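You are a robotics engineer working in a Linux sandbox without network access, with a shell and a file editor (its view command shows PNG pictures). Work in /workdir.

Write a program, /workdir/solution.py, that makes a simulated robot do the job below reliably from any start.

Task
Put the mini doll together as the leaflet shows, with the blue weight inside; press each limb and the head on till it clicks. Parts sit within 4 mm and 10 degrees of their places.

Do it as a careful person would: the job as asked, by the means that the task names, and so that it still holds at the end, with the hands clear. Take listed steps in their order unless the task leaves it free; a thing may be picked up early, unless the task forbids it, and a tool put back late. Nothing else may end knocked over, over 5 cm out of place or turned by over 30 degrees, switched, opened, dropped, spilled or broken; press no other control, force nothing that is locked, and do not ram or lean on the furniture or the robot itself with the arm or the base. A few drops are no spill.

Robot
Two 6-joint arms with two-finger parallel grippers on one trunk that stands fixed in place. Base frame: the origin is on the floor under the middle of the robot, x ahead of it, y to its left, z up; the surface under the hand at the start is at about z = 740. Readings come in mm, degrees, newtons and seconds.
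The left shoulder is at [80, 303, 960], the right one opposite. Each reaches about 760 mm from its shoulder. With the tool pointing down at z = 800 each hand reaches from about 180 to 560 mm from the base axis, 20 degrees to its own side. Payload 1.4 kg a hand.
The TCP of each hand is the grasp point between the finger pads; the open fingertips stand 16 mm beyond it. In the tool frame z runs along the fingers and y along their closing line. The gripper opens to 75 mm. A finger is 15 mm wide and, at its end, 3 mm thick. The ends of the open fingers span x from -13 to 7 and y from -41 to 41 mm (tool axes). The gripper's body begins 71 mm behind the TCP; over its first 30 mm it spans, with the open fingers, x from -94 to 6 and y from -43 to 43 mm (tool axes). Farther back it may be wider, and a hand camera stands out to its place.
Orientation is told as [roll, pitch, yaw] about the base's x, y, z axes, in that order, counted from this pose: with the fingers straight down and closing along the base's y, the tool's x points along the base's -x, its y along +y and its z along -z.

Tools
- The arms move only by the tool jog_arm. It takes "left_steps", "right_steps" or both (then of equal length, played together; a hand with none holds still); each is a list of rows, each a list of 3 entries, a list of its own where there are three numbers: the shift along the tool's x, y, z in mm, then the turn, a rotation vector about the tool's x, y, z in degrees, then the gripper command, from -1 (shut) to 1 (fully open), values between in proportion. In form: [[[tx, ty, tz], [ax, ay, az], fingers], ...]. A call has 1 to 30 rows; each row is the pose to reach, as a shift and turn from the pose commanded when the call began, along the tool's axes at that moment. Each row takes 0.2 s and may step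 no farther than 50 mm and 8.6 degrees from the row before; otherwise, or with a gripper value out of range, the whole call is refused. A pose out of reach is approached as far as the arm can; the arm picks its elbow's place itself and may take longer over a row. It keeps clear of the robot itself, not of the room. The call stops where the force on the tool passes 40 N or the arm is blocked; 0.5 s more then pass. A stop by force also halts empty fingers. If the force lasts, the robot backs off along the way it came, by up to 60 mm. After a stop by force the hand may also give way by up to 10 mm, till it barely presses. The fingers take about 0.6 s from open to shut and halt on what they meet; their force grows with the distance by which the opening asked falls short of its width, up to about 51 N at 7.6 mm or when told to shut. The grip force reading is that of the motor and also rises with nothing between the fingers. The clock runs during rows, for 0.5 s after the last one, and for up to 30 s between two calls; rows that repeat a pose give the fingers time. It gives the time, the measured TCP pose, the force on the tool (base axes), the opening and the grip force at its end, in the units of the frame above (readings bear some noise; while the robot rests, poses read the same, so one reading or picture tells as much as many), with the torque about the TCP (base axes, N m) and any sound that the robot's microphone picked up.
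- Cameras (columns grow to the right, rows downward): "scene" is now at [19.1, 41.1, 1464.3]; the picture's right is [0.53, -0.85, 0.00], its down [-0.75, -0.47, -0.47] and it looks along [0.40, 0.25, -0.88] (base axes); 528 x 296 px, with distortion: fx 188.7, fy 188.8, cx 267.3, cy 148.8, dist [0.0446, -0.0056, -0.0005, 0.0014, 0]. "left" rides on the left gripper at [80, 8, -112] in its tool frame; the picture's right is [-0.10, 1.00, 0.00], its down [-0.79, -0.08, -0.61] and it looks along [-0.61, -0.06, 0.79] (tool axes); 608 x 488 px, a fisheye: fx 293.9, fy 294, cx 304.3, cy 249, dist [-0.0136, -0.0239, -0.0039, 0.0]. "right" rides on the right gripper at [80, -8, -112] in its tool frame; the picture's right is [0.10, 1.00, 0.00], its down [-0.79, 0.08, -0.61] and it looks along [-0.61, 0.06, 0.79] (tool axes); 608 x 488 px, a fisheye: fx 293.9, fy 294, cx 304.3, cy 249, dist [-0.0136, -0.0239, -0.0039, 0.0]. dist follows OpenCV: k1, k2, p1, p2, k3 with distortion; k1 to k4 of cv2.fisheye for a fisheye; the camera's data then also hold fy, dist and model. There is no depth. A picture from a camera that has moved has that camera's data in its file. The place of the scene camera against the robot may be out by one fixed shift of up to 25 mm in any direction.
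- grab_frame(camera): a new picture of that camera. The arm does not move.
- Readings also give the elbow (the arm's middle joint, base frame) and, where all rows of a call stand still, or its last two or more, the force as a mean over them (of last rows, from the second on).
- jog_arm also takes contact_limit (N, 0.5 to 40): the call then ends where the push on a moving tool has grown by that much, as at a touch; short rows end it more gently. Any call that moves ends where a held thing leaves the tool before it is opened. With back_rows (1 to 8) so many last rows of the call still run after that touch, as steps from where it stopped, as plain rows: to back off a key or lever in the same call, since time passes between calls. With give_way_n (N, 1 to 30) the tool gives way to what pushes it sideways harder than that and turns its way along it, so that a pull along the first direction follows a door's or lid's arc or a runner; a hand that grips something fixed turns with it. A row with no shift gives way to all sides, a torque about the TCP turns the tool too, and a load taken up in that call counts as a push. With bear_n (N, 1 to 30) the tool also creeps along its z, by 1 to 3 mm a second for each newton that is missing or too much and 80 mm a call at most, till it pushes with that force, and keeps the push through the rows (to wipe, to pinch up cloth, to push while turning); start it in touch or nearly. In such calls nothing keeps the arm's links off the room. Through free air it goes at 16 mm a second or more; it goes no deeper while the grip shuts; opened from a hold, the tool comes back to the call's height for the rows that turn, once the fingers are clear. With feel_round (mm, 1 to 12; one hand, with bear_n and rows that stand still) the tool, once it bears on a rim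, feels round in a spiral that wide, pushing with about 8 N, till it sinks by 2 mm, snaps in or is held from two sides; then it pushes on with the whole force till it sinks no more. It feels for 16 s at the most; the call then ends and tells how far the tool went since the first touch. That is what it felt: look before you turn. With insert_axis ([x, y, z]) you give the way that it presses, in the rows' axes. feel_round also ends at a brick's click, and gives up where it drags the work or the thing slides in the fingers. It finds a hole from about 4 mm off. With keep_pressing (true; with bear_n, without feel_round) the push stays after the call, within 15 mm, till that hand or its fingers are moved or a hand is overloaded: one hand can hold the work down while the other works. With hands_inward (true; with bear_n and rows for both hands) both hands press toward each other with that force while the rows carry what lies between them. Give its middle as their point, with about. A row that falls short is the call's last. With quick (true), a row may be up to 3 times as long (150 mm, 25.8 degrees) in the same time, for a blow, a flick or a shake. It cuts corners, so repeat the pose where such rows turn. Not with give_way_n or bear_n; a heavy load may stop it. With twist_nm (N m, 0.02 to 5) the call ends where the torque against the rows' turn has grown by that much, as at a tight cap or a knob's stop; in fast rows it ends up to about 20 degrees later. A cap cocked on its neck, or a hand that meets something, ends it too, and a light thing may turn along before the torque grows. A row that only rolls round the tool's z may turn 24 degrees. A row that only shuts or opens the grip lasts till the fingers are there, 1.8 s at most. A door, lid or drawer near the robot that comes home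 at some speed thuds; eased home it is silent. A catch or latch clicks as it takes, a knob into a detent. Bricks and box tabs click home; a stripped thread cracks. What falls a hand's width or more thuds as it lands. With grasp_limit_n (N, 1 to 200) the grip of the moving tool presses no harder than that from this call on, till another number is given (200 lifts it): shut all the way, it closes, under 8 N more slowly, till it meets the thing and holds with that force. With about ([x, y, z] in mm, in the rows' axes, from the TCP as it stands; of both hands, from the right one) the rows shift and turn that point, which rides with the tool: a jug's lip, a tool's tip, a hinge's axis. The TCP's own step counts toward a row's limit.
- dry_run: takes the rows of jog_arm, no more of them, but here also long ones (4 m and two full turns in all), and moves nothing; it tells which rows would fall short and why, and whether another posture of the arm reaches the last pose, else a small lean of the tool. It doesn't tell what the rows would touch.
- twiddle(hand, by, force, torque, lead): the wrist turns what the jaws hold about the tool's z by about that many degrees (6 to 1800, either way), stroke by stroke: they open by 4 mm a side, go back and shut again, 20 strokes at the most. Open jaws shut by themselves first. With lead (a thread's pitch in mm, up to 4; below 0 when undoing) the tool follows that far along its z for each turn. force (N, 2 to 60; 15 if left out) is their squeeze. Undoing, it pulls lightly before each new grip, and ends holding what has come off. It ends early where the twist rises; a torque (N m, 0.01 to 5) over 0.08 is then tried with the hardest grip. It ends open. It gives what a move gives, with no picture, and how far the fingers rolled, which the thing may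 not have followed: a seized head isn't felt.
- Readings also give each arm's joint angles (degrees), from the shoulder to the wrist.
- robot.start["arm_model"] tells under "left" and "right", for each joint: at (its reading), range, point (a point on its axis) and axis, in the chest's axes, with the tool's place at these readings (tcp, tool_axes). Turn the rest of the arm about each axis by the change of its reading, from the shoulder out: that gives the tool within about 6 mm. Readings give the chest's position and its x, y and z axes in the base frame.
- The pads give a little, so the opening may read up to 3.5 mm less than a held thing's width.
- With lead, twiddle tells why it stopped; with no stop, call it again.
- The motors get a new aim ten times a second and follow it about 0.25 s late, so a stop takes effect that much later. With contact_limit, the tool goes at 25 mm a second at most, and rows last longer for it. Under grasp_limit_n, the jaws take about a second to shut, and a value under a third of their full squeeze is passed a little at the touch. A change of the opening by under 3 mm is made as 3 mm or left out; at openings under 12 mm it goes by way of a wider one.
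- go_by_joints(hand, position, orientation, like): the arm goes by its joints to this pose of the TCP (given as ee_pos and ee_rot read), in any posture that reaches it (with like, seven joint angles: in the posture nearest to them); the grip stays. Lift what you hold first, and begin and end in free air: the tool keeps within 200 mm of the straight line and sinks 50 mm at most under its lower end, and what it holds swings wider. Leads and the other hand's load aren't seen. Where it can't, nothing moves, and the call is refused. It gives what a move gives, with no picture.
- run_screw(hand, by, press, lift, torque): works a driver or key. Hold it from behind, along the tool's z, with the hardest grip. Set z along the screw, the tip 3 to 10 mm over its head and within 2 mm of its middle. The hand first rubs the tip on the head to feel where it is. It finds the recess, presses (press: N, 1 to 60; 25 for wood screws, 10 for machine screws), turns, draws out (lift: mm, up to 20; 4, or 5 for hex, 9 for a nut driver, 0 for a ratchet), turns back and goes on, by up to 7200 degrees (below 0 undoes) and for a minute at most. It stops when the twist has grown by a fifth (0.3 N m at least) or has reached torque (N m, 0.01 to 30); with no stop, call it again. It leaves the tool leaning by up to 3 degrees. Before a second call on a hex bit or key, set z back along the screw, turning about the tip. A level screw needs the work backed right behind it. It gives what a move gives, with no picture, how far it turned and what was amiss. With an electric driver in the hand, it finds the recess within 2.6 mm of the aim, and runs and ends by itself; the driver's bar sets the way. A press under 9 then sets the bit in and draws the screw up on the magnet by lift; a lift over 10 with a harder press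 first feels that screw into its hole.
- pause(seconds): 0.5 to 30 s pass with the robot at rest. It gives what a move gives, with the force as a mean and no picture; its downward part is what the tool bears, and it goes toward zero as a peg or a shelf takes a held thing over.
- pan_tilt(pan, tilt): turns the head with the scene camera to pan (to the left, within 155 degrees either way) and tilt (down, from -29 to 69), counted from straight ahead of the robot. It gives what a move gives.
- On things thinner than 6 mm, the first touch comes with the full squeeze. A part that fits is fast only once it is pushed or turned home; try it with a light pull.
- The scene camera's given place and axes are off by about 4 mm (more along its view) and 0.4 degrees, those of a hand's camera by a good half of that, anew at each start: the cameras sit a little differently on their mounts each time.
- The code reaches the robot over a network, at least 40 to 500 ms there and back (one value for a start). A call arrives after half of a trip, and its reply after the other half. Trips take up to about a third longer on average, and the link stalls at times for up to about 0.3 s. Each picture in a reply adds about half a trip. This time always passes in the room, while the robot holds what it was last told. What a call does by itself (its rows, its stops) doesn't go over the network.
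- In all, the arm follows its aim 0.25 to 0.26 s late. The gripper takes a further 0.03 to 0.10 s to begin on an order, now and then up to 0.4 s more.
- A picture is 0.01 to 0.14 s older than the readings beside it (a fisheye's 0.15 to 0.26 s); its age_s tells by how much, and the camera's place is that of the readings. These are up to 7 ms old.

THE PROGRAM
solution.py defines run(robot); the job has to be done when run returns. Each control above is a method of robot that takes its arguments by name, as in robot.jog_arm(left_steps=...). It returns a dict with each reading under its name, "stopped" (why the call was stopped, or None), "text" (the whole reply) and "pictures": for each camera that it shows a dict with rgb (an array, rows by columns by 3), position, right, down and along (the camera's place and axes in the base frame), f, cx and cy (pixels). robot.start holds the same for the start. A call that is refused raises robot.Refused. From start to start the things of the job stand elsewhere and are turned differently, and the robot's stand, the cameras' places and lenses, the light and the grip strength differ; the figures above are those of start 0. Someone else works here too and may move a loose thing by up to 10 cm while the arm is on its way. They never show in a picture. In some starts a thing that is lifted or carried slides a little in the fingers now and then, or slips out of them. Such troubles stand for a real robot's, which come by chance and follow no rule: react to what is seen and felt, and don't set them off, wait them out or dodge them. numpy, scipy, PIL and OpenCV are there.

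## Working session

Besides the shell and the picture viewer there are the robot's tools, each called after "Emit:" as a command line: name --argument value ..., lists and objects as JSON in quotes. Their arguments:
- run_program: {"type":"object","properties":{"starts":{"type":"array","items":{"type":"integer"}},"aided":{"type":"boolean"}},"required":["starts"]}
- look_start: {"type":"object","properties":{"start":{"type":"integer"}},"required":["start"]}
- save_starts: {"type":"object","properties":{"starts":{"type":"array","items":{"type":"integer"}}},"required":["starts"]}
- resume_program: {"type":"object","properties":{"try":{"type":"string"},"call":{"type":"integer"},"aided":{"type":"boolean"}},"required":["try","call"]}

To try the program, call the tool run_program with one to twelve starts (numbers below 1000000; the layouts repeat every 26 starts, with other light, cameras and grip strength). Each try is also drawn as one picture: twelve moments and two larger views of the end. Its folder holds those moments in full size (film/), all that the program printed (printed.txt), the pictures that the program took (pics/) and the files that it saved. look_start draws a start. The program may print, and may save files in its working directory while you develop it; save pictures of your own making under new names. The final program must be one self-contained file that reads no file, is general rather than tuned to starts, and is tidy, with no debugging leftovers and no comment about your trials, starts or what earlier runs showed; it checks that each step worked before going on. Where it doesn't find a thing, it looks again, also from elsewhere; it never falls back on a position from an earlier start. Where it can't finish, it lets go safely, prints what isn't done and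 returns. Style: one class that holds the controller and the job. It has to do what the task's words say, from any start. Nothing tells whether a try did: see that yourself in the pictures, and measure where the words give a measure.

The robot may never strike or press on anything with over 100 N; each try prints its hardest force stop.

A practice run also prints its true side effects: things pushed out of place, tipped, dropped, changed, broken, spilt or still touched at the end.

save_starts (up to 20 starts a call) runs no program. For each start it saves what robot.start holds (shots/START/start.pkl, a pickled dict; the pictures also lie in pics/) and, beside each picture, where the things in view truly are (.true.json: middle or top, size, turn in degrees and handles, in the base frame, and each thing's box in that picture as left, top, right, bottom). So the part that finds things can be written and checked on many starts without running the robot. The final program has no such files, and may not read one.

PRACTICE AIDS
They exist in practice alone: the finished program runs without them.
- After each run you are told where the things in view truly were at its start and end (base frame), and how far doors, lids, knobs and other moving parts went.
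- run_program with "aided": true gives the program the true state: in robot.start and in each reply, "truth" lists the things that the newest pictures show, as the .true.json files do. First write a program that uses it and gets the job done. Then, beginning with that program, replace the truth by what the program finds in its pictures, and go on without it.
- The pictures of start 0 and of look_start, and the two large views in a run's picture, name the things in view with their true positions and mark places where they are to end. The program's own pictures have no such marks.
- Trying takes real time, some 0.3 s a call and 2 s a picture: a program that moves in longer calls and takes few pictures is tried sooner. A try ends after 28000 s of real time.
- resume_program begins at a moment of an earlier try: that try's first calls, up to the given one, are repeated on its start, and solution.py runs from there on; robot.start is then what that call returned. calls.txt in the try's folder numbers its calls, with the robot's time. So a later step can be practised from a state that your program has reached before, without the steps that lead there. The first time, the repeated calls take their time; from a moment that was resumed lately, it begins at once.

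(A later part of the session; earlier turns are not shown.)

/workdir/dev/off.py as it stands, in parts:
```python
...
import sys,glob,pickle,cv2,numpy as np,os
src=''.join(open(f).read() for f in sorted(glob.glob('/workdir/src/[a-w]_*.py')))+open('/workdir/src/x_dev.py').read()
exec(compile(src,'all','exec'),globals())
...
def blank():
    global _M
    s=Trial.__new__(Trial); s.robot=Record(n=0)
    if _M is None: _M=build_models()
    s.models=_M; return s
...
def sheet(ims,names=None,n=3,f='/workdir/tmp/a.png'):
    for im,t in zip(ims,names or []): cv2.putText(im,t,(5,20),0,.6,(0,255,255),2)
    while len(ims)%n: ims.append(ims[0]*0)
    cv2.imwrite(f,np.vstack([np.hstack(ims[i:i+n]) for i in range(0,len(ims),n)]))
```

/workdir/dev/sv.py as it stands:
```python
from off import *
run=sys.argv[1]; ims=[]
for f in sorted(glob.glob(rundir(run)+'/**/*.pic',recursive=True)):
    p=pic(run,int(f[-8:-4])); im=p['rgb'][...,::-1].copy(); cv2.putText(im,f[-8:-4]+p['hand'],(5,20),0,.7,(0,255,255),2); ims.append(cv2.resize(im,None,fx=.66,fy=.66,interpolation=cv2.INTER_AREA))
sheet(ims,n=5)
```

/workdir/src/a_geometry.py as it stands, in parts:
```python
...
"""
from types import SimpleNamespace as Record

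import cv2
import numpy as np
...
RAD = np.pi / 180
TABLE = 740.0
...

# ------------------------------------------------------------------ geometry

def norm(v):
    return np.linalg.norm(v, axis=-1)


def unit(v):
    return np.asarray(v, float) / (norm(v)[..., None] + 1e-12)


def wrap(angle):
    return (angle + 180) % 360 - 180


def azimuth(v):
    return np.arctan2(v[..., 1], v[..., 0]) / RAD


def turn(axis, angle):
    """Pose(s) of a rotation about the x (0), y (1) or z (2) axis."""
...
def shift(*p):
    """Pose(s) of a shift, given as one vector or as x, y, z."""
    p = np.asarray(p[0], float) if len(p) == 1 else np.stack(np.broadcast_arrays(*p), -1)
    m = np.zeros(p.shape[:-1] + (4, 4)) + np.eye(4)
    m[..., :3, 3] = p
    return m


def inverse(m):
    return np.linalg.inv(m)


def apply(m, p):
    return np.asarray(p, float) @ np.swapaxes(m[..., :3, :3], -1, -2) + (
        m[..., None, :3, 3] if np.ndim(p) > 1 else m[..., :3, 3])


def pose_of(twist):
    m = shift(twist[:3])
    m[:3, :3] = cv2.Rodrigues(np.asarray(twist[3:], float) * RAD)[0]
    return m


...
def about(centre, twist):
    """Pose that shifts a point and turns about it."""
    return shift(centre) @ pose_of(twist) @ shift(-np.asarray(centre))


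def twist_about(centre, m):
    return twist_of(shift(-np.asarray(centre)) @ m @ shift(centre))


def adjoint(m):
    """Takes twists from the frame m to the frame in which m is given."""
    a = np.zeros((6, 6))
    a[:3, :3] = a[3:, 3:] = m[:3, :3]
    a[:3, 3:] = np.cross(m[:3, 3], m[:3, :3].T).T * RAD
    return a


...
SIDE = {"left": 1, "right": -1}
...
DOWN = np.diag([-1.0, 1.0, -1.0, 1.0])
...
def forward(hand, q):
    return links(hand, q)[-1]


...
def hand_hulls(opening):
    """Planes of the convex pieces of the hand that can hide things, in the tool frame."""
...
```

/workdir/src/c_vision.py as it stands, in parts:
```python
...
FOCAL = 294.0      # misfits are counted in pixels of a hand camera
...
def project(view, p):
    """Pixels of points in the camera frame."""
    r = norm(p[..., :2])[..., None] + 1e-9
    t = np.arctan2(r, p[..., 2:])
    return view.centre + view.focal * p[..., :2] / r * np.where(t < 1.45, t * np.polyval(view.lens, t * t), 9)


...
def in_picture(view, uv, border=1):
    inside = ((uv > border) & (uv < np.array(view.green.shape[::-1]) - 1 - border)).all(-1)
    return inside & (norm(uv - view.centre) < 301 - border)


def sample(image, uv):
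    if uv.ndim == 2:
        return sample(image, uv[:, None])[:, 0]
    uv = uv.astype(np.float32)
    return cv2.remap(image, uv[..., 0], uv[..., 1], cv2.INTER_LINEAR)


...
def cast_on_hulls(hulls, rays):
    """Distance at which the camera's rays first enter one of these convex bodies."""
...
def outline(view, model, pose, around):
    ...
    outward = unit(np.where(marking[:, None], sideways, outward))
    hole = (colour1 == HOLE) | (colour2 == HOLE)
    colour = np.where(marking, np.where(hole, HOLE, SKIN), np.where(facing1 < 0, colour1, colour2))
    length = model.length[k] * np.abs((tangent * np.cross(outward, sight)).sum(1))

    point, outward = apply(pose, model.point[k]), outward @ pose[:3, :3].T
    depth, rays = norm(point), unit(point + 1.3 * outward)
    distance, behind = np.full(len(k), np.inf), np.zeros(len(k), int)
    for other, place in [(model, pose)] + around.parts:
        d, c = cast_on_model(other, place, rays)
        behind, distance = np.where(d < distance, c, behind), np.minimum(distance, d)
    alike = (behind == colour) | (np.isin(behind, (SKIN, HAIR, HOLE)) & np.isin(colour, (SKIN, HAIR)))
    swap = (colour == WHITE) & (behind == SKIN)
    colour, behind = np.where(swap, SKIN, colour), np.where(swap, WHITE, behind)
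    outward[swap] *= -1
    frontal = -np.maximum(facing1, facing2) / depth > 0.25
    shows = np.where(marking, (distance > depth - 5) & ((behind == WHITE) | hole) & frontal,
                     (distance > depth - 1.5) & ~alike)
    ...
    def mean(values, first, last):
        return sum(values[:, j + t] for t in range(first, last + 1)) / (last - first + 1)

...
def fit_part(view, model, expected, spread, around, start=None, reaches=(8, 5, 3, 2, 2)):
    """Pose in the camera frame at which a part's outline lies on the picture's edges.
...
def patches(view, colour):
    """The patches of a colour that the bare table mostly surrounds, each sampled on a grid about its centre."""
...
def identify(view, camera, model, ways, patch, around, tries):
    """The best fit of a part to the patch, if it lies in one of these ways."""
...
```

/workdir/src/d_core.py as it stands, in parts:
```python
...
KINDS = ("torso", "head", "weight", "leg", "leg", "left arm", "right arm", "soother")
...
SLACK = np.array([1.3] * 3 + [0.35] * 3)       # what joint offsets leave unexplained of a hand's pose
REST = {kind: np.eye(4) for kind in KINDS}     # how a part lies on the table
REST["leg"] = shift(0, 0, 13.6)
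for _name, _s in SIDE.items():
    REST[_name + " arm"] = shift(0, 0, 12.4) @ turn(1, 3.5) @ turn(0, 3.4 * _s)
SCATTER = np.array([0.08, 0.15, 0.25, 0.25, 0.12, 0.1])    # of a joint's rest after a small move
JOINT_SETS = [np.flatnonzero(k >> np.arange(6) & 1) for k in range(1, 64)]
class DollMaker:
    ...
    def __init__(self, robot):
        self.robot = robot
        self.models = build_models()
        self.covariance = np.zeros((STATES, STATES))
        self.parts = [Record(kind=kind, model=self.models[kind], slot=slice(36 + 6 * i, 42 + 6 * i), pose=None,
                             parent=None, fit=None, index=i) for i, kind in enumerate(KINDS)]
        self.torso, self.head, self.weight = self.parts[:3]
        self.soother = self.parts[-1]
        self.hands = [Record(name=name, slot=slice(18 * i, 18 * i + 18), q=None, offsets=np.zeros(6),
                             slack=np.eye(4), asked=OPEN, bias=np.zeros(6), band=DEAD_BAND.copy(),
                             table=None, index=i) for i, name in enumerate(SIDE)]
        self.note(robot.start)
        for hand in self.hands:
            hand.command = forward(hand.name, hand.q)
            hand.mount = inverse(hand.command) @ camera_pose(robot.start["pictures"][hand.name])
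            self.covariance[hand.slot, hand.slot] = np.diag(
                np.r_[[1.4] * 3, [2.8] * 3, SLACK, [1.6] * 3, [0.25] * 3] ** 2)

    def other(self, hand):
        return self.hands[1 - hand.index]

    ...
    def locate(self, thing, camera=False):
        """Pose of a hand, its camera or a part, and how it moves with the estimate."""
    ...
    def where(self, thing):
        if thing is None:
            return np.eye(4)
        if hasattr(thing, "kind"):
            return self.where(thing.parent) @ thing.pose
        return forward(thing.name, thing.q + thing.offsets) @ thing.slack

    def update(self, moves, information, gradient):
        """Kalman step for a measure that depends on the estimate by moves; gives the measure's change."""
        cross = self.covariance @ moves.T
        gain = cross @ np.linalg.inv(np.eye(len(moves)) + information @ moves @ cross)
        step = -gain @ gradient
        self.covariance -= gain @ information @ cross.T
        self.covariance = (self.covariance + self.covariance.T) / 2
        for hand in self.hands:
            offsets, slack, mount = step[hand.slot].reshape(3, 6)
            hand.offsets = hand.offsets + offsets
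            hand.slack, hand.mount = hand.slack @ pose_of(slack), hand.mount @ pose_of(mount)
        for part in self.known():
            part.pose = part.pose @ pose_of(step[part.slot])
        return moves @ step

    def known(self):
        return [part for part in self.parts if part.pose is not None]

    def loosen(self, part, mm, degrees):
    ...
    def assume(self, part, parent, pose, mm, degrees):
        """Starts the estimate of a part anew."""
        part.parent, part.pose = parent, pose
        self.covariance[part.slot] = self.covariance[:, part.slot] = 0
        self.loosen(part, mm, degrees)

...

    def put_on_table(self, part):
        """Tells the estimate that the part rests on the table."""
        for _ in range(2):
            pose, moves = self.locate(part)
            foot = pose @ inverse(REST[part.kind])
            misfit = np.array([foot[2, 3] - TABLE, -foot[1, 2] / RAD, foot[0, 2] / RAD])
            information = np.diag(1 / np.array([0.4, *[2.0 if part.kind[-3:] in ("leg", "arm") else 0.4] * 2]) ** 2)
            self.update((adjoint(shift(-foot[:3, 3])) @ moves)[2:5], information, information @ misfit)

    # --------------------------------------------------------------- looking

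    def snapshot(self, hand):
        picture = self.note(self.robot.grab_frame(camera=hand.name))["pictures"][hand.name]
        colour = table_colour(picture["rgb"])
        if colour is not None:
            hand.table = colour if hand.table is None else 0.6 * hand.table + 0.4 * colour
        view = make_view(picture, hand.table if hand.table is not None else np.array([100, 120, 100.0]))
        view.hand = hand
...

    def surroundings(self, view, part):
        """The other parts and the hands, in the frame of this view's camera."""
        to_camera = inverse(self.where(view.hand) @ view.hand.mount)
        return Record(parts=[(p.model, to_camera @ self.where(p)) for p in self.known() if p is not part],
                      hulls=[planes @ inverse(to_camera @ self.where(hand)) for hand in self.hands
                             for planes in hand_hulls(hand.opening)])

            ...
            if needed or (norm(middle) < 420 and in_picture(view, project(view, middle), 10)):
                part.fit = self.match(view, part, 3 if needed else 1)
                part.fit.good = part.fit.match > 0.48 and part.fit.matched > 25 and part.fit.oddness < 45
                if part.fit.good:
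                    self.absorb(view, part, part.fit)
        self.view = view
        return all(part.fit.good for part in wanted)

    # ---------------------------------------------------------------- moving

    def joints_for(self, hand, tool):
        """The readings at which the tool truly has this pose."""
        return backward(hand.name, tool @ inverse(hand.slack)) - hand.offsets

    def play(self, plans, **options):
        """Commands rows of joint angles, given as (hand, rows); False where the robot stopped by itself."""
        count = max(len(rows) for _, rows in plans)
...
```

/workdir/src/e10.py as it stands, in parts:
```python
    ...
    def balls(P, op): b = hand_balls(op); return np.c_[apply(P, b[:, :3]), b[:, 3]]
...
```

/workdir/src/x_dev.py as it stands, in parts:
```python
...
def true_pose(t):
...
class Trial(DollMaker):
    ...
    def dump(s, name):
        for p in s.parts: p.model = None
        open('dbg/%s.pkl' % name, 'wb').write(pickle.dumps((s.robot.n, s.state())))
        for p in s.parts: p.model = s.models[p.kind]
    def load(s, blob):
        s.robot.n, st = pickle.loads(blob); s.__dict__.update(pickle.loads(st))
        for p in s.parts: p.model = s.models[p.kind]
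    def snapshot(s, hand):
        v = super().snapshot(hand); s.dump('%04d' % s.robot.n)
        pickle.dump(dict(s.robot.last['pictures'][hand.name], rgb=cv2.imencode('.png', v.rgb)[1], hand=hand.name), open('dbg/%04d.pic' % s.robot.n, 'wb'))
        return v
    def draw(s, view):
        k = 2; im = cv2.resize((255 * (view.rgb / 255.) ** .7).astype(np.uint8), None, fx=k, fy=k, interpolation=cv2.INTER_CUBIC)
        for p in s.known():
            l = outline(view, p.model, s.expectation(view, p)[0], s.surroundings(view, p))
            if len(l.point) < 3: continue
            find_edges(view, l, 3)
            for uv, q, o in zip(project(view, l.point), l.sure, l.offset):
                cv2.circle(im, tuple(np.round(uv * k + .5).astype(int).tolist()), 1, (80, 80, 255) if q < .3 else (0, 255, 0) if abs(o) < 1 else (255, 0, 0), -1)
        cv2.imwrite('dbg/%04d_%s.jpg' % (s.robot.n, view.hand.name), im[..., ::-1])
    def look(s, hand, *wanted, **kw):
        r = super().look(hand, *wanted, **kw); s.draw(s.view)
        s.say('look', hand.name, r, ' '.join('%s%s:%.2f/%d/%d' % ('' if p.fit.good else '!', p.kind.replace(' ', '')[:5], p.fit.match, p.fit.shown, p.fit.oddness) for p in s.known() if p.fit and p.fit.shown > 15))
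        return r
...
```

```bash
cd /workdir; python3 - <<'E'
p='src/c_vision.py'; s=open(p).read()
s=s.replace('''    for other, place in [(model, pose)] + around.parts:
''','''    for other, place in [(model, pose)] + around.parts + [(m, pose @ p) for m, p in around.riders]:
''')
open(p,'w').write(s)

p='src/d_core.py'; s=open(p).read()
a=s.index('    def surroundings('); b=s.index('    # ---------------------------------------------------------------- moving')
s=s[:a]+'''    def camera(self, hand):
        return self.where(hand) @ hand.mount

    def surroundings(self, view, part):
        """The other parts and the hands in the frame of this view's camera, and what rides with the part."""
        to_camera = inverse(self.camera(view.hand))
        family = self.family(part)
        return Record(parts=[(p.model, to_camera @ self.where(p)) for p in self.known() if p not in family],
                      riders=[(p.model, self.within(p, part)) for p in family[1:]],
                      hulls=[planes @ inverse(to_camera @ self.where(hand)) for hand in self.hands
                             for planes in hand_hulls(hand.opening)])

    def expectation(self, view, part):
        """Pose of the part in the camera frame; how its twist about its middle moves with the estimate, and spreads."""
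        (camera, camera_moves), (pose, moves) = self.locate(view.hand, camera=True), self.locate(part)
        pose = inverse(camera) @ pose
        middle = apply(pose, part.model.middle)
        moves = adjoint(inverse(camera @ shift(middle))) @ (moves - camera_moves)
        spread = moves @ self.covariance @ moves.T + np.diag([0.3] * 3 + [0.5] * 3) ** 2
        turning = np.trace(spread[3:, 3:]) * (0.6 * part.model.radius * RAD) ** 2
        return Record(pose=pose, middle=middle, moves=moves, spread=spread,
                      wobble=np.sqrt(np.trace(spread[:3, :3]) + turning))

    def match(self, view, part, expected, tries):
        """Best fit of the part around where it is expected; several starts where that is unsure."""
        reach = np.clip(1.5 * expected.wobble * FOCAL / norm(expected.middle), 5, 30)
        reaches = [r for r in (30, 20, 13, 8, 5, 3, 2, 2) if r <= reach]
        around = self.surroundings(view, part)
        random = np.random.default_rng(0)
        best = None
        for k in range(max(tries, int(reach / 5))):
            start = about(expected.middle, random.multivariate_normal(np.zeros(6), expected.spread) * (k > 0))
            fit = fit_part(view, part.model, expected.pose, expected.spread, around, start @ expected.pose, reaches)
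            fit.merit = fit.match * min(1, fit.shown / 40) - 0.004 * fit.oddness
            if best is None or fit.merit > best.merit:
                best = fit
            if best.match > 0.8 and best.shown > 50 and best.oddness < 20:
                break
        best.good = best.match > 0.48 and best.matched > 25 and best.oddness < 45
        return best

    def absorb(self, view, part, fit):
        """Updates the estimate with a fit, allowing for what is wrong in models and lenses."""
        expected = self.expectation(view, part)
        middle = apply(fit.pose, part.model.middle)
        doubt = np.diag([0.1] * 3 + [0.3] * 3) ** 2
        doubt[:3, :3] += 0.004 ** 2 * np.outer(middle, middle)
        damping = np.linalg.inv(np.eye(6) + fit.information @ doubt)
        information, away = damping @ fit.information, twist_about(middle, expected.pose @ inverse(fit.pose))
        away += self.update(expected.moves, information, damping @ fit.gradient + information @ away)
        part.pose = inverse(self.where(part.parent)) @ self.camera(view.hand) @ about(middle, away) @ fit.pose

    def bare(self, view, part, expected):
        """Whether the picture shows the table where the part should be."""
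        points = apply(expected.pose, part.model.cloud[:200])
        uv = project(view, points)
        shows = in_picture(view, uv) & (cast_on_hulls(self.surroundings(view, part).hulls, unit(points)) > norm(points))
        return expected.wobble < 8 and (shows * sample(view.ground, uv)).mean() > 0.6

    def track(self, view, wanted, wobble):
        """Refines the known parts in the picture, nearest first; forgets a loose one that has left its place."""
        eye = self.camera(view.hand)[:3, 3]
        for part in sorted(self.known(), key=lambda p: norm(self.where(p)[:3, 3] - eye) / p.model.radius):
            expected, needed = self.expectation(view, part), part in wanted
            shows = norm(expected.middle) < 520 and in_picture(view, project(view, expected.middle), 10)
            if part.fit is None and (needed or shows) and (part.parent or expected.wobble < wobble):
                part.fit = self.match(view, part, expected, 3 if needed else 1)
                if part.fit.good:
                    self.absorb(view, part, part.fit)
                elif part.parent is None and self.bare(view, part, expected):
                    self.forget(part)

    def recognise(self, view, patch, colour, any_way):
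        """Kind and fit of the part that a patch shows best."""
        camera, best = self.camera(view.hand), Record(merit=0.0)
        for kind in {part.kind for part in self.parts if part.parent is None and part.model.colour == colour}:
            part = next(part for part in self.parts if part.kind == kind and part.parent is None)
            around, model = self.surroundings(view, part), self.whole_model(part)
            around.parts = []
            ways = ways_to_lie(kind, model, any_way and part.pose is None)
            fit = identify(view, camera, model, ways, patch, around, 4 if any_way or part.index < 2 else 1)
            fit.kind, fit.good = kind, True
            best = fit if fit.merit > best.merit else best
        return best

    def discover(self, view, any_way):
        """Tells what the patches are that no well-known part explains."""
        sought = []
        for part in self.parts:
            if part.parent is None and part.pose is None:
                sought.append(part)
            elif part.parent is None:
                expected = self.expectation(view, part)
                nearer = part is self.head and norm(expected.middle) < 0.85 * part.told_from > 200
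                if in_picture(view, project(view, expected.middle), 10) and (
                        nearer or (not part.fit.good if part.fit else expected.wobble >= 12)):
                    sought.append(part)
        taken = [project(view, self.expectation(view, part).middle) for part in self.known() if part not in sought
                 and self.root(part) not in sought]
        taken = np.array([uv[::-1] for uv in taken if in_picture(view, uv)], int).reshape(-1, 2)
        fits = [self.recognise(view, patch, colour, any_way) for colour in {part.model.colour for part in sought}
                for patch in patches(view, colour) if not patch.area[tuple(taken.T)].any()]
        for fit in sorted([fit for fit in fits if fit.merit > 0.76], key=lambda f: (f.kind == "leg", -f.merit)):
            choices = [(self.misfit(view, part, fit), part.index) for part in sought if part.kind == fit.kind]
            if choices and min(choices)[0] < np.inf:
                part = self.parts[min(choices)[1]]
                sought.remove(part)
                self.accept(view, part, fit, anew=min(choices)[0] >= 30)

    def misfit(self, view, part, fit):
        """How ill a newly seen thing fits the part: under 30 it is the part at its place."""
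        if part.pose is None:
            return 1000.0
        expected = self.expectation(view, part)
        if part.kind in ROUND:
            fit.pose = fit.pose @ turn(2, azimuth((inverse(fit.pose) @ expected.pose)[:3, 0]))
        away = twist_about(expected.middle, fit.pose @ inverse(expected.pose))
        spread = expected.spread + np.diag([2.0] * 3 + [5.0] * 3) ** 2
        spread[:3, :3] += 0.04 ** 2 * np.outer(expected.middle, expected.middle)
        odd = away @ np.linalg.solve(spread, away)
        if odd < 30:
            return odd
        return 30 + norm(away[:3]) * (1 + 30 * (part.kind == "leg")) if norm(away[:3]) < 140 else np.inf

    def accept(self, view, part, fit, anew):
        """Takes a recognised thing into the estimate."""
        if anew:
            self.assume(part, None, self.camera(view.hand) @ fit.pose, 60, 5 if part.kind in ROUND else 25)
        if anew or not (part.fit and part.fit.good):
            self.absorb(view, part, fit)
        if anew:
            self.put_on_table(part)
        part.fit, part.told_from = fit, norm(apply(fit.pose, part.model.middle))

    def look(self, hand, *wanted, any_way=False):
        """Takes a picture and takes in every part in it; tells whether the wanted parts were seen."""
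        view = hand.view = self.snapshot(hand)
        for part in self.parts:
            part.fit = None
        self.track(view, wanted, 12)
        self.discover(view, any_way)
        self.track(view, wanted, np.inf)
        return all(part.fit and part.fit.good for part in wanted)

'''+s[b:]
s=s.replace('''    def known(self):
        return [part for part in self.parts if part.pose is not None]
''','''    def root(self, part):
        """The part on which this one sits, if any, that sits on no other."""
        return self.root(part.parent) if part.parent in self.parts else part

    def family(self, part):
        """The part and all that sits on it."""
        return [part] + [rider for p in self.parts if p.parent is part for rider in self.family(p)]

    def within(self, part, base):
        return np.eye(4) if part is base else self.within(part.parent, base) @ part.pose

    def known(self):
        return [part for part in self.parts if self.root(part).pose is not None]

    def whole_model(self, part):
        """The part's model with the looks and the bulk of all that sits on it."""
        members = [(p.model, self.within(p, part)) for p in self.family(part) if p is part or p is not self.weight]
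        whole = Record(**vars(part.model))
        whole.cloud = np.vstack([apply(pose, m.cloud) for m, pose in members])
        whole.cloud_normal = np.vstack([m.cloud_normal @ pose[:3, :3].T for m, pose in members])
        whole.cloud_colour = np.concatenate([m.cloud_colour for m, _ in members])
        whole.hull = np.vstack([apply(pose, m.hull) for m, pose in members])
        whole.balls = np.vstack([moved_balls(pose, m.balls) for m, pose in members])
        return whole

    def forget(self, part):
        part.last_seen, part.parent, part.pose = apply(self.where(part), part.model.middle), None, None
''')
s=s.replace('''        for part in self.known():
            part.pose = part.pose @ pose_of(step[part.slot])''','''        for part in self.known():
            part.pose = part.pose @ pose_of(step[part.slot])''')
a=s.index('    def put_on_table('); b=s.index('    # --------------------------------------------------------------- looking')
s=s[:a]+'''    def put_on_table(self, part):
        """Tells the estimate that the part rests on the table: in its usual way, or else on its lowest point."""
        for _ in range(2):
            pose, moves = self.locate(part)
            foot = pose @ inverse(REST[part.kind])
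            spread = np.array([0.4, *[3.0 if part.kind[-3:] in ("leg", "arm") else 0.4] * 2])
            if foot[2, 2] < np.cos(22 * RAD):
                hull = apply(pose, self.whole_model(part).hull)
                foot, spread = shift(hull[hull[:, 2].argmin()]), np.array([1, np.inf, np.inf])
            misfit = np.array([foot[2, 3] - TABLE, -foot[1, 2] / RAD, foot[0, 2] / RAD])
            information = np.diag(1 / spread ** 2)
            self.update((adjoint(shift(-foot[:3, 3])) @ moves)[2:5], information, information @ misfit)

'''+s[b:]
s=s.replace('''parent=None, fit=None, index=i)''','''parent=None, fit=None, last_seen=None, index=i)''')
s=s.replace('''REST = {kind: np.eye(4) for kind in KINDS}     # how a part lies on the table
REST["leg"] = shift(0, 0, 13.6)
for _name, _s in SIDE.items():
    REST[_name + " arm"] = shift(0, 0, 12.4) @ turn(1, 3.5) @ turn(0, 3.4 * _s)
''','')
open(p,'w').write(s)

p='src/b_models.py'; s=open(p).read()
s+='''

ROUND = ("weight", "soother")
REST = {"torso": np.eye(4), "head": np.eye(4), "weight": np.eye(4), "soother": np.eye(4), "leg": shift(0, 0, 13.6),
        **{name + " arm": shift(0, 0, 12.4) @ turn(1, 3.5) @ turn(0, 3.4 * s) for name, s in SIDE.items()}}


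def ways_to_lie(kind, model, any_way):
    """Poses on a floor at z = 0, turned all round: as the part usually lies, or in any way."""
    if not any_way:
        return turn(2, np.arange(0, 360, 360 if kind in ROUND else 10)) @ REST[kind]
    if kind in ROUND:
        tilted = turn(1, [0, 60, 90, 120, 180])
    elif kind[-3:] in ("leg", "arm"):
        tilted = turn(0, np.arange(0, 360, 30))
    else:
        tilted = np.array([turn(1, tilt) @ turn(2, spin) for tilt in (0, 45, 90, 135, 180)
                           for spin in range(0, 360, 30 if tilt % 180 else 360)])
    tilted = shift(0, 0, -apply(tilted, model.hull)[..., 2].min(1)) @ tilted
    return (turn(2, np.arange(0, 360, 15))[:, None] @ tilted).reshape(-1, 4, 4)
'''
open(p,'w').write(s)

p='src/a_geometry.py'; s=open(p).read()
s=s.replace('''from types import SimpleNamespace as Record

''','''from types import SimpleNamespace

''')
s=s.replace('''

# ------------------------------------------------------------------ geometry
''','''

class Record(SimpleNamespace):
    """Plain data that equals only itself."""
    __eq__, __ne__, __hash__ = object.__eq__, object.__ne__, object.__hash__


# ------------------------------------------------------------------ geometry
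''',1)
s=s.replace('''def pose_of(twist):''','''def moved_balls(m, balls):
    """Balls, as rows of x, y, z and radius, at the pose(s) m."""
    centres = apply(m, balls[..., :3])
    return np.concatenate([centres, np.broadcast_to(balls[..., 3:], centres.shape[:-1] + (1,))], -1)


def pose_of(twist):''')
open(p,'w').write(s)
p='src/x_dev.py'; s=open(p).read()
s=s.replace("s.expectation(view, p)[0]","s.expectation(view, p).pose").replace("s.draw(s.view)","s.draw(hand.view)")
s=s.replace('''        for p in s.parts: p.model = None
''','''        for p in s.parts: p.model = None
        views = [h.__dict__.pop('view', None) for h in s.hands]
''').replace('''        for p in s.parts: p.model = s.models[p.kind]
    def load''','''        for p in s.parts: p.model = s.models[p.kind]
        for h, v in zip(s.hands, views): h.view = v
    def load''')
open(p,'w').write(s)
E
cat >> dev/off.py <<'E'
LAY=pickle.load(open('/workdir/tmp/layouts.pkl','rb'))
def truth(n): return [true_pose(t) for t in LAY[n%26] if 'shirt' not in t['name'] and 'leaf' not in t['name']]
def reading(name,q,opening=75.):
    tool=forward(name,q); r=tool@DOWN
    return {name+'_ee_pos':tool[:3,3],name+'_ee_rot':np.array([np.arctan2(r[2,1],r[2,2]),-np.arcsin(r[2,0]),np.arctan2(r[1,0],r[0,0])])/RAD,name+'_grip_width':opening,name+'_contact_force':[0,0,0]}
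def survey_replies(n):
    d='/workdir/runs/%s_start%d'%('025' if n<12 else '026' if n<24 else '027',n); out=[]
    for f in sorted(glob.glob(d+'/dbg/*.pic')):
        st=pickle.loads(pickle.loads(open(f[:-4]+'.pkl','rb').read())[1]); p=pickle.load(open(f,'rb')); p['rgb']=cv2.imdecode(p['rgb'],1)
        r={'pictures':{p['hand']:p},'hand':p['hand'],'name':f[-8:-4],'mounts':[h.mount for h in st['hands']]}
        for h in st['hands']: r.update(reading(h.name,h.q,h.opening))
        out.append(r)
    return out
def maker(first,cls=None):
    """a DollMaker that starts at these readings"""
    blank(); globals()['build_models']=lambda:_M
    start=dict(first,pictures={})
    for name,m in zip(SIDE,first['mounts']):
        c=shift(first[name+'_ee_pos'])@turn(2,first[name+'_ee_rot'][2])@turn(1,first[name+'_ee_rot'][1])@turn(0,first[name+'_ee_rot'][0])@DOWN@m
        start['pictures'][name]=dict(position=c[:3,3],along=c[:3,2],down=c[:3,1])
    return (cls or DollMaker)(Record(start=start))
E
cat > dev/t10.py <<'E'
from off import *
import time
def one(n,verbose=False):
    R=survey_replies(n); s=maker(R[0]); T=truth(n); t0=time.time(); keep=[]
    for r in R:
        s.robot.grab_frame=lambda camera:r
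        h=s.hands[r['hand']=='right']; s.look(h); keep.append((h.index,h.q.copy(),h.view))
        if verbose: print(r['name'],' '.join('%s%s:%.2f'%('' if p.fit.good else '!',p.kind,p.fit.match) for p in s.parts if p.fit))
    out='%2d %4.1fs'%(n,time.time()-t0)
    for p in s.parts:
        if p.pose is None: out+=' | %s MISSING'%p.kind; continue
        c=[P for k,P in T if k==p.kind]
        if not c: out+=' | %s at %s'%(p.kind,p.pose[:2,3]); continue
        P=min(c,key=lambda P:norm(P[:3,3]-p.pose[:3,3]))
        out+=' | %s %.0f,%.0f'%(p.kind[:5],norm(P[:3,3]-p.pose[:3,3]),wrap(azimuth(P[:3,0])-azimuth(p.pose[:3,0]))*(p.kind not in ROUND))
    print(out,flush=True); return s,keep
def job(n): one(n)
if __name__=='__main__':
    if len(sys.argv)>1: one(int(sys.argv[1]),True)
    else:
        from multiprocessing import Pool
        Pool(2).map(job,range(26),1)
E
export OMP_NUM_THREADS=1 OPENBLAS_NUM_THREADS=1; cd dev; python3 t10.py 0 && python3 t10.py
```

```text
0006 head:0.92 weight:0.95 leg:0.95 right arm:0.94
0008 torso:0.89 head:0.98 weight:0.97 leg:0.98 leg:0.84 right arm:0.95 soother:0.99
0010 torso:0.94 head:0.96 weight:0.98 leg:0.97 leg:0.93 left arm:0.91 right arm:0.96 soother:0.96
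0012 head:0.96 leg:0.92 left arm:0.89 right arm:0.96
0014 head:0.94 right arm:0.97
0017 torso:0.86 head:0.97 weight:0.98 leg:0.92 leg:0.98 !left arm:0.86 right arm:0.90 soother:0.98
0019 torso:0.82 head:0.96 leg:0.90 leg:0.98 left arm:0.94 soother:0.97
0021 torso:0.83 head:0.95 leg:0.92 leg:0.98 left arm:0.99 soother:0.97
0023 head:0.95 leg:0.98 left arm:0.91
0025 leg:0.97
 0  6.5s | torso 6,1 | head 8,1 | weigh 7,0 | leg 7,1 | leg 7,1 | left  9,-0 | right 9,1 | sooth 5,-0
 0  6.2s | torso 6,1 | head 8,1 | weigh 7,0 | leg 7,1 | leg 7,1 | left  9,-0 | right 9,1 | sooth 5,-0
 1  6.9s | torso 6,1 | head 10,0 | weigh 6,-0 | leg 5,1 | leg 8,1 | left  8,0 | right 7,0 | sooth 8,-0
 2  5.2s | torso 23,3 | head 24,1 | weigh 32,-0 | leg 29,3 | leg 25,3 | left  30,2 | right 29,4 | sooth 18,0
 3  4.4s | torso 8,-1 | head 6,-1 | weigh 6,-0 | leg 6,-0 | leg 2,-0 | left  5,-2 | right 5,-1 | sooth 4,-0
 5  4.5s | torso 15,3 | head 26,44 | weigh 17,0 | leg 10,2 | leg 18,2 | left  23,2 | right 12,3 | sooth 25,0
 4  5.6s | torso 14,1 | head 11,0 | weigh 12,0 | leg 13,1 | leg 11,0 | left  11,-1 | right 14,1 | sooth 12,0
 6  6.7s | torso 13,-2 | head 17,-2 | weigh 18,-0 | leg 17,-2 | leg 11,-2 | left  20,-3 | right 24,-2 | sooth 17,0
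 7  5.8s | torso 5,0 | head 8,2 | weigh 8,-0 | leg 6,1 | leg 7,0 | left  8,1 | right 7,2 | soother at [607.39 -76.13]
 8  5.6s | torso 2,1 | head 5,1 | weigh 5,-0 | leg 3,1 | leg 4,1 | left  5,-1 | right 4,2 | sooth 2,0
 9  6.6s | torso 15,-1 | head 19,-1 | weigh 13,-0 | leg 20,-1 | leg MISSING | left  18,-4 | right 19,-2 | soother at [628.72  98.5 ]
10  5.7s | torso 11,1 | head 14,-69 | weigh 12,0 | leg 8,2 | leg 15,2 | left  15,1 | right 13,1 | sooth 17,0
11  5.0s | torso 13,1 | head 9,1 | weigh 9,0 | leg 13,2 | leg 8,1 | left  11,0 | right 10,1 | sooth 8,0
13  5.4s | torso 8,-0 | head 11,1 | weigh 11,-0 | leg 9,1 | leg 10,1 | left  12,-3 | right 9,0 | soother at [680.49 -82.77]
12  6.7s | torso 15,-2 | head 12,-2 | weigh 9,0 | leg 13,-1 | leg 6,-0 | left  9,-2 | right 15,-0 | sooth 10,-0
14  4.5s | torso 16,1 | head 11,1 | weigh 16,0 | leg 10,1 | leg 14,1 | left  17,2 | right 12,1 | sooth 17,0
15  5.5s | torso 6,-0 | head 6,-0 | weigh 3,0 | leg 6,0 | leg 6,1 | left  7,-1 | right 6,1 | sooth 6,-0
16  6.1s | torso 12,1 | head 16,1 | weigh 10,-0 | leg 10,1 | leg 15,1 | left  15,-1 | right 13,1 | sooth 16,0
17  6.7s | torso 13,2 | head 13,1 | weigh 14,-0 | leg 11,1 | leg 12,1 | left  15,1 | right 10,2 | sooth 14,-0
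18  8.5s | torso 18,-1 | head 19,-3 | weigh 23,0 | leg 20,-2 | leg 16,-2 | left  22,-3 | right 25,-2 | sooth 18,-0
19  8.0s | torso 10,-1 | head 8,-1 | weigh 12,-0 | leg 14,-0 | leg 7,-1 | left  11,-2 | right 13,-0 | sooth 8,-0
21  5.8s | torso 17,2 | head 23,2 | weigh 16,0 | leg 20,2 | leg 25,3 | left  25,1 | right 23,3 | sooth 19,0
20  8.5s | torso 13,1 | head 16,-1 | weigh 13,0 | leg 16,1 | leg 15,1 | left  17,-1 | right 15,2 | sooth 15,0
22  5.8s | torso 6,-0 | head 4,10 | weigh 8,0 | leg 6,-1 | leg 6,-1 | left  5,-1 | right 7,-1 | sooth 6,0
23  7.2s | torso 7,-170 | head 8,-9 | weight MISSING | leg 2,-1 | leg 4,-1 | left  2,-2 | right 5,0 | sooth 4,-0
24  5.3s | torso 32,-0 | head 35,-3 | weigh 35,0 | leg 34,-1 | leg 27,-1 | left  29,-1 | right 38,-1 | sooth 30,0
25  5.0s | torso 13,2 | head 11,1 | weigh 10,-0 | leg 15,2 | leg 10,2 | left  14,1 | right 14,1 | sooth 9,0
```

```bash
cd /workdir; python3 - <<'E'
p='src/d_core.py'; s=open(p).read()
s=s.replace('''                nearer = part is self.head and norm(expected.middle) < 0.85 * part.told_from > 200
                if in_picture(view, project(view, expected.middle), 10) and (
                        nearer or (not part.fit.good if part.fit else expected.wobble >= 12)):
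                    sought.append(part)
''','''                doubtful = not part.fit.good if part.fit else expected.wobble >= 12
                if part in (self.torso, self.head) and part.fit and part.told_from > 250:
                    doubtful |= norm(expected.middle) < 1.1 * part.told_from
                if doubtful and in_picture(view, project(view, expected.middle), 10):
                    sought.append(part)
''')
s=s.replace('''        if odd < 30:
            return odd
        return 30 + norm(away[:3]) * (1 + 30 * (part.kind == "leg")) if norm(away[:3]) < 140 else np.inf
''','''        if odd < 30:
            return odd
        if norm(away[:3]) > 140 or (part.fit and part.fit.good and part.fit.match > fit.match):
            return np.inf
        return 30 + norm(away[:3]) * (1 + 30 * (part.kind == "leg"))
''')
s=s.replace('''        part.fit, part.told_from = fit, norm(apply(fit.pose, part.model.middle))
''','''        distance = norm(apply(fit.pose, part.model.middle))
        part.fit, part.told_from = fit, distance if anew else min(distance, part.told_from)
''')
s=s.replace('''last_seen=None, index=i)''','''last_seen=None, told_from=np.inf, index=i)''')
open(p,'w').write(s)
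E
export OMP_NUM_THREADS=1 OPENBLAS_NUM_THREADS=1; cd dev; for n in 5 10 9 23; do python3 t10.py $n | tail -1; done; python3 sv.py 025_start9
```

```text
 5  4.9s | torso 15,3 | head 26,44 | weigh 17,0 | leg 10,2 | leg 18,2 | left  23,2 | right 12,3 | sooth 25,0
10  6.5s | torso 11,1 | head 13,3 | weigh 13,0 | leg 9,2 | leg 15,2 | left  16,1 | right 13,1 | sooth 17,0
 9  6.4s | torso 15,-1 | head 19,-1 | weigh 13,-0 | leg 20,-1 | leg MISSING | left  18,-4 | right 19,-2 | soother at [628.72  98.5 ]
23  7.9s | torso 6,1 | head 10,40 | weight MISSING | leg 2,-1 | leg 4,-1 | left  2,-2 | right 5,0 | sooth 4,-0
```

View /workdir/tmp/a.png

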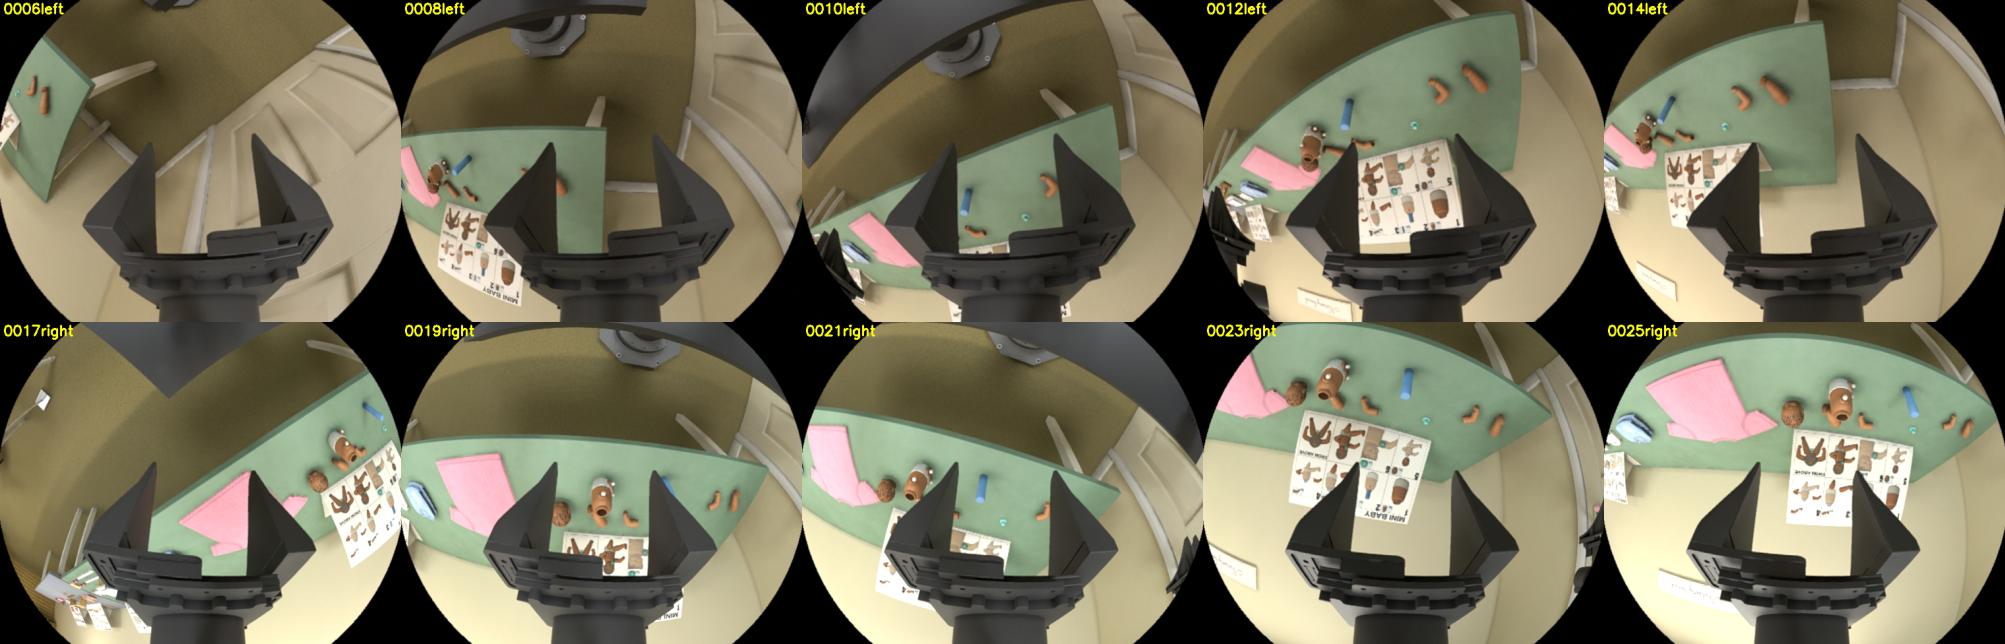

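```bash
cd /workdir; cat > dev/t11.py <<'E'
from t10 import *
CELL=10.; MAP=np.stack(np.meshgrid(np.arange(-100,1100,CELL),np.arange(-900,900,CELL),[TABLE],indexing='ij'),-1)[:,:,0]
def room(s,keep):
    balls=np.vstack([moved_balls(s.where(p),p.model.balls) for p in s.known()])
    votes=np.zeros((2,)+MAP.shape[:2])
    for i,q,view in keep:
        hand=s.hands[i]; cam=forward(hand.name,q+hand.offsets)@hand.mount
        pts=apply(inverse(cam),MAP); uv=project(view,pts); c=moved_balls(inverse(cam),balls)
        along=unit(pts)@c[:,:3].T
        hidden=(norm(c[:,:3])**2-along**2<(c[:,3]+10)**2).any(-1)
        w=in_picture(view,uv,4)*~hidden*(1-sample(view.dark,uv))*(400/norm(pts))**3
        votes+=w*(np.array([sample(view.ground,uv),sample(view.green,uv)])-.5)
    under=(norm(MAP[...,None,:2]-balls[:,:2])<balls[:,3]+25).any(-1)
    flat,green=(ndimage.binary_closing((v>0.02)|under,iterations=2) for v in votes)
    flat=ndimage.binary_opening(flat,iterations=2)
    hull=cv2.fillConvexPoly(np.zeros(flat.shape,np.uint8),cv2.convexHull(np.argwhere(flat)[:,::-1].astype(np.int32)),1)>0
    tall=ndimage.binary_opening(hull&~flat,iterations=4)
    tall=ndimage.binary_dilation(tall,iterations=5,mask=~flat)
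    return flat,green,tall,votes
def job(n):
    s,keep=one(n); flat,green,tall,votes=room(s,keep)
    im=np.dstack([tall*255,green*120+flat*60,flat*~green*200]).astype(np.uint8)
    im=cv2.resize(im,None,fx=2,fy=2,interpolation=0)
    px=lambda p:(int((p[1]+900)/5),int((p[0]+100)/5))
    for k,P in truth(n): cv2.circle(im,px(P[:3,3]),4,(255,255,255),-1)
    for t in LAY[n]:
        if t['name']=='leaflet':
            c=apply(shift(*t['centre'][:2],0)@turn(2,t['yaw']),np.array([(a*t['size'][0]/2,b*t['size'][1]/2,0) for a,b in((1,1),(1,-1),(-1,-1),(-1,1))]))
            cv2.polylines(im,[np.array([px(p) for p in c])],True,(0,255,255))
    # plate points
    for i,q,v in keep: v.cam=forward(s.hands[i].name,q+s.hands[i].offsets)@s.hands[i].mount
    pickle.dump((flat,green,tall,[p.pose for p in s.parts]),open('/workdir/tmp/room%d.pkl'%n,'wb'))
    if n in(23,9,0,3): pickle.dump([Record(cam=v.cam,rgb=v.rgb,focal=v.focal,centre=v.centre,lens=v.lens).__dict__ for _,_,v in keep],open('/workdir/tmp/cams%d.pkl'%n,'wb'))
    return im[::-1,::-1].copy()
if __name__=='__main__':
    from multiprocessing import Pool
    sheet(Pool(2).map(job,range(26),1),[str(n) for n in range(26)],n=5)
E
export OMP_NUM_THREADS=1 OPENBLAS_NUM_THREADS=1; cd dev; python3 t11.py >/dev/null
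```

```text
(no output)
```

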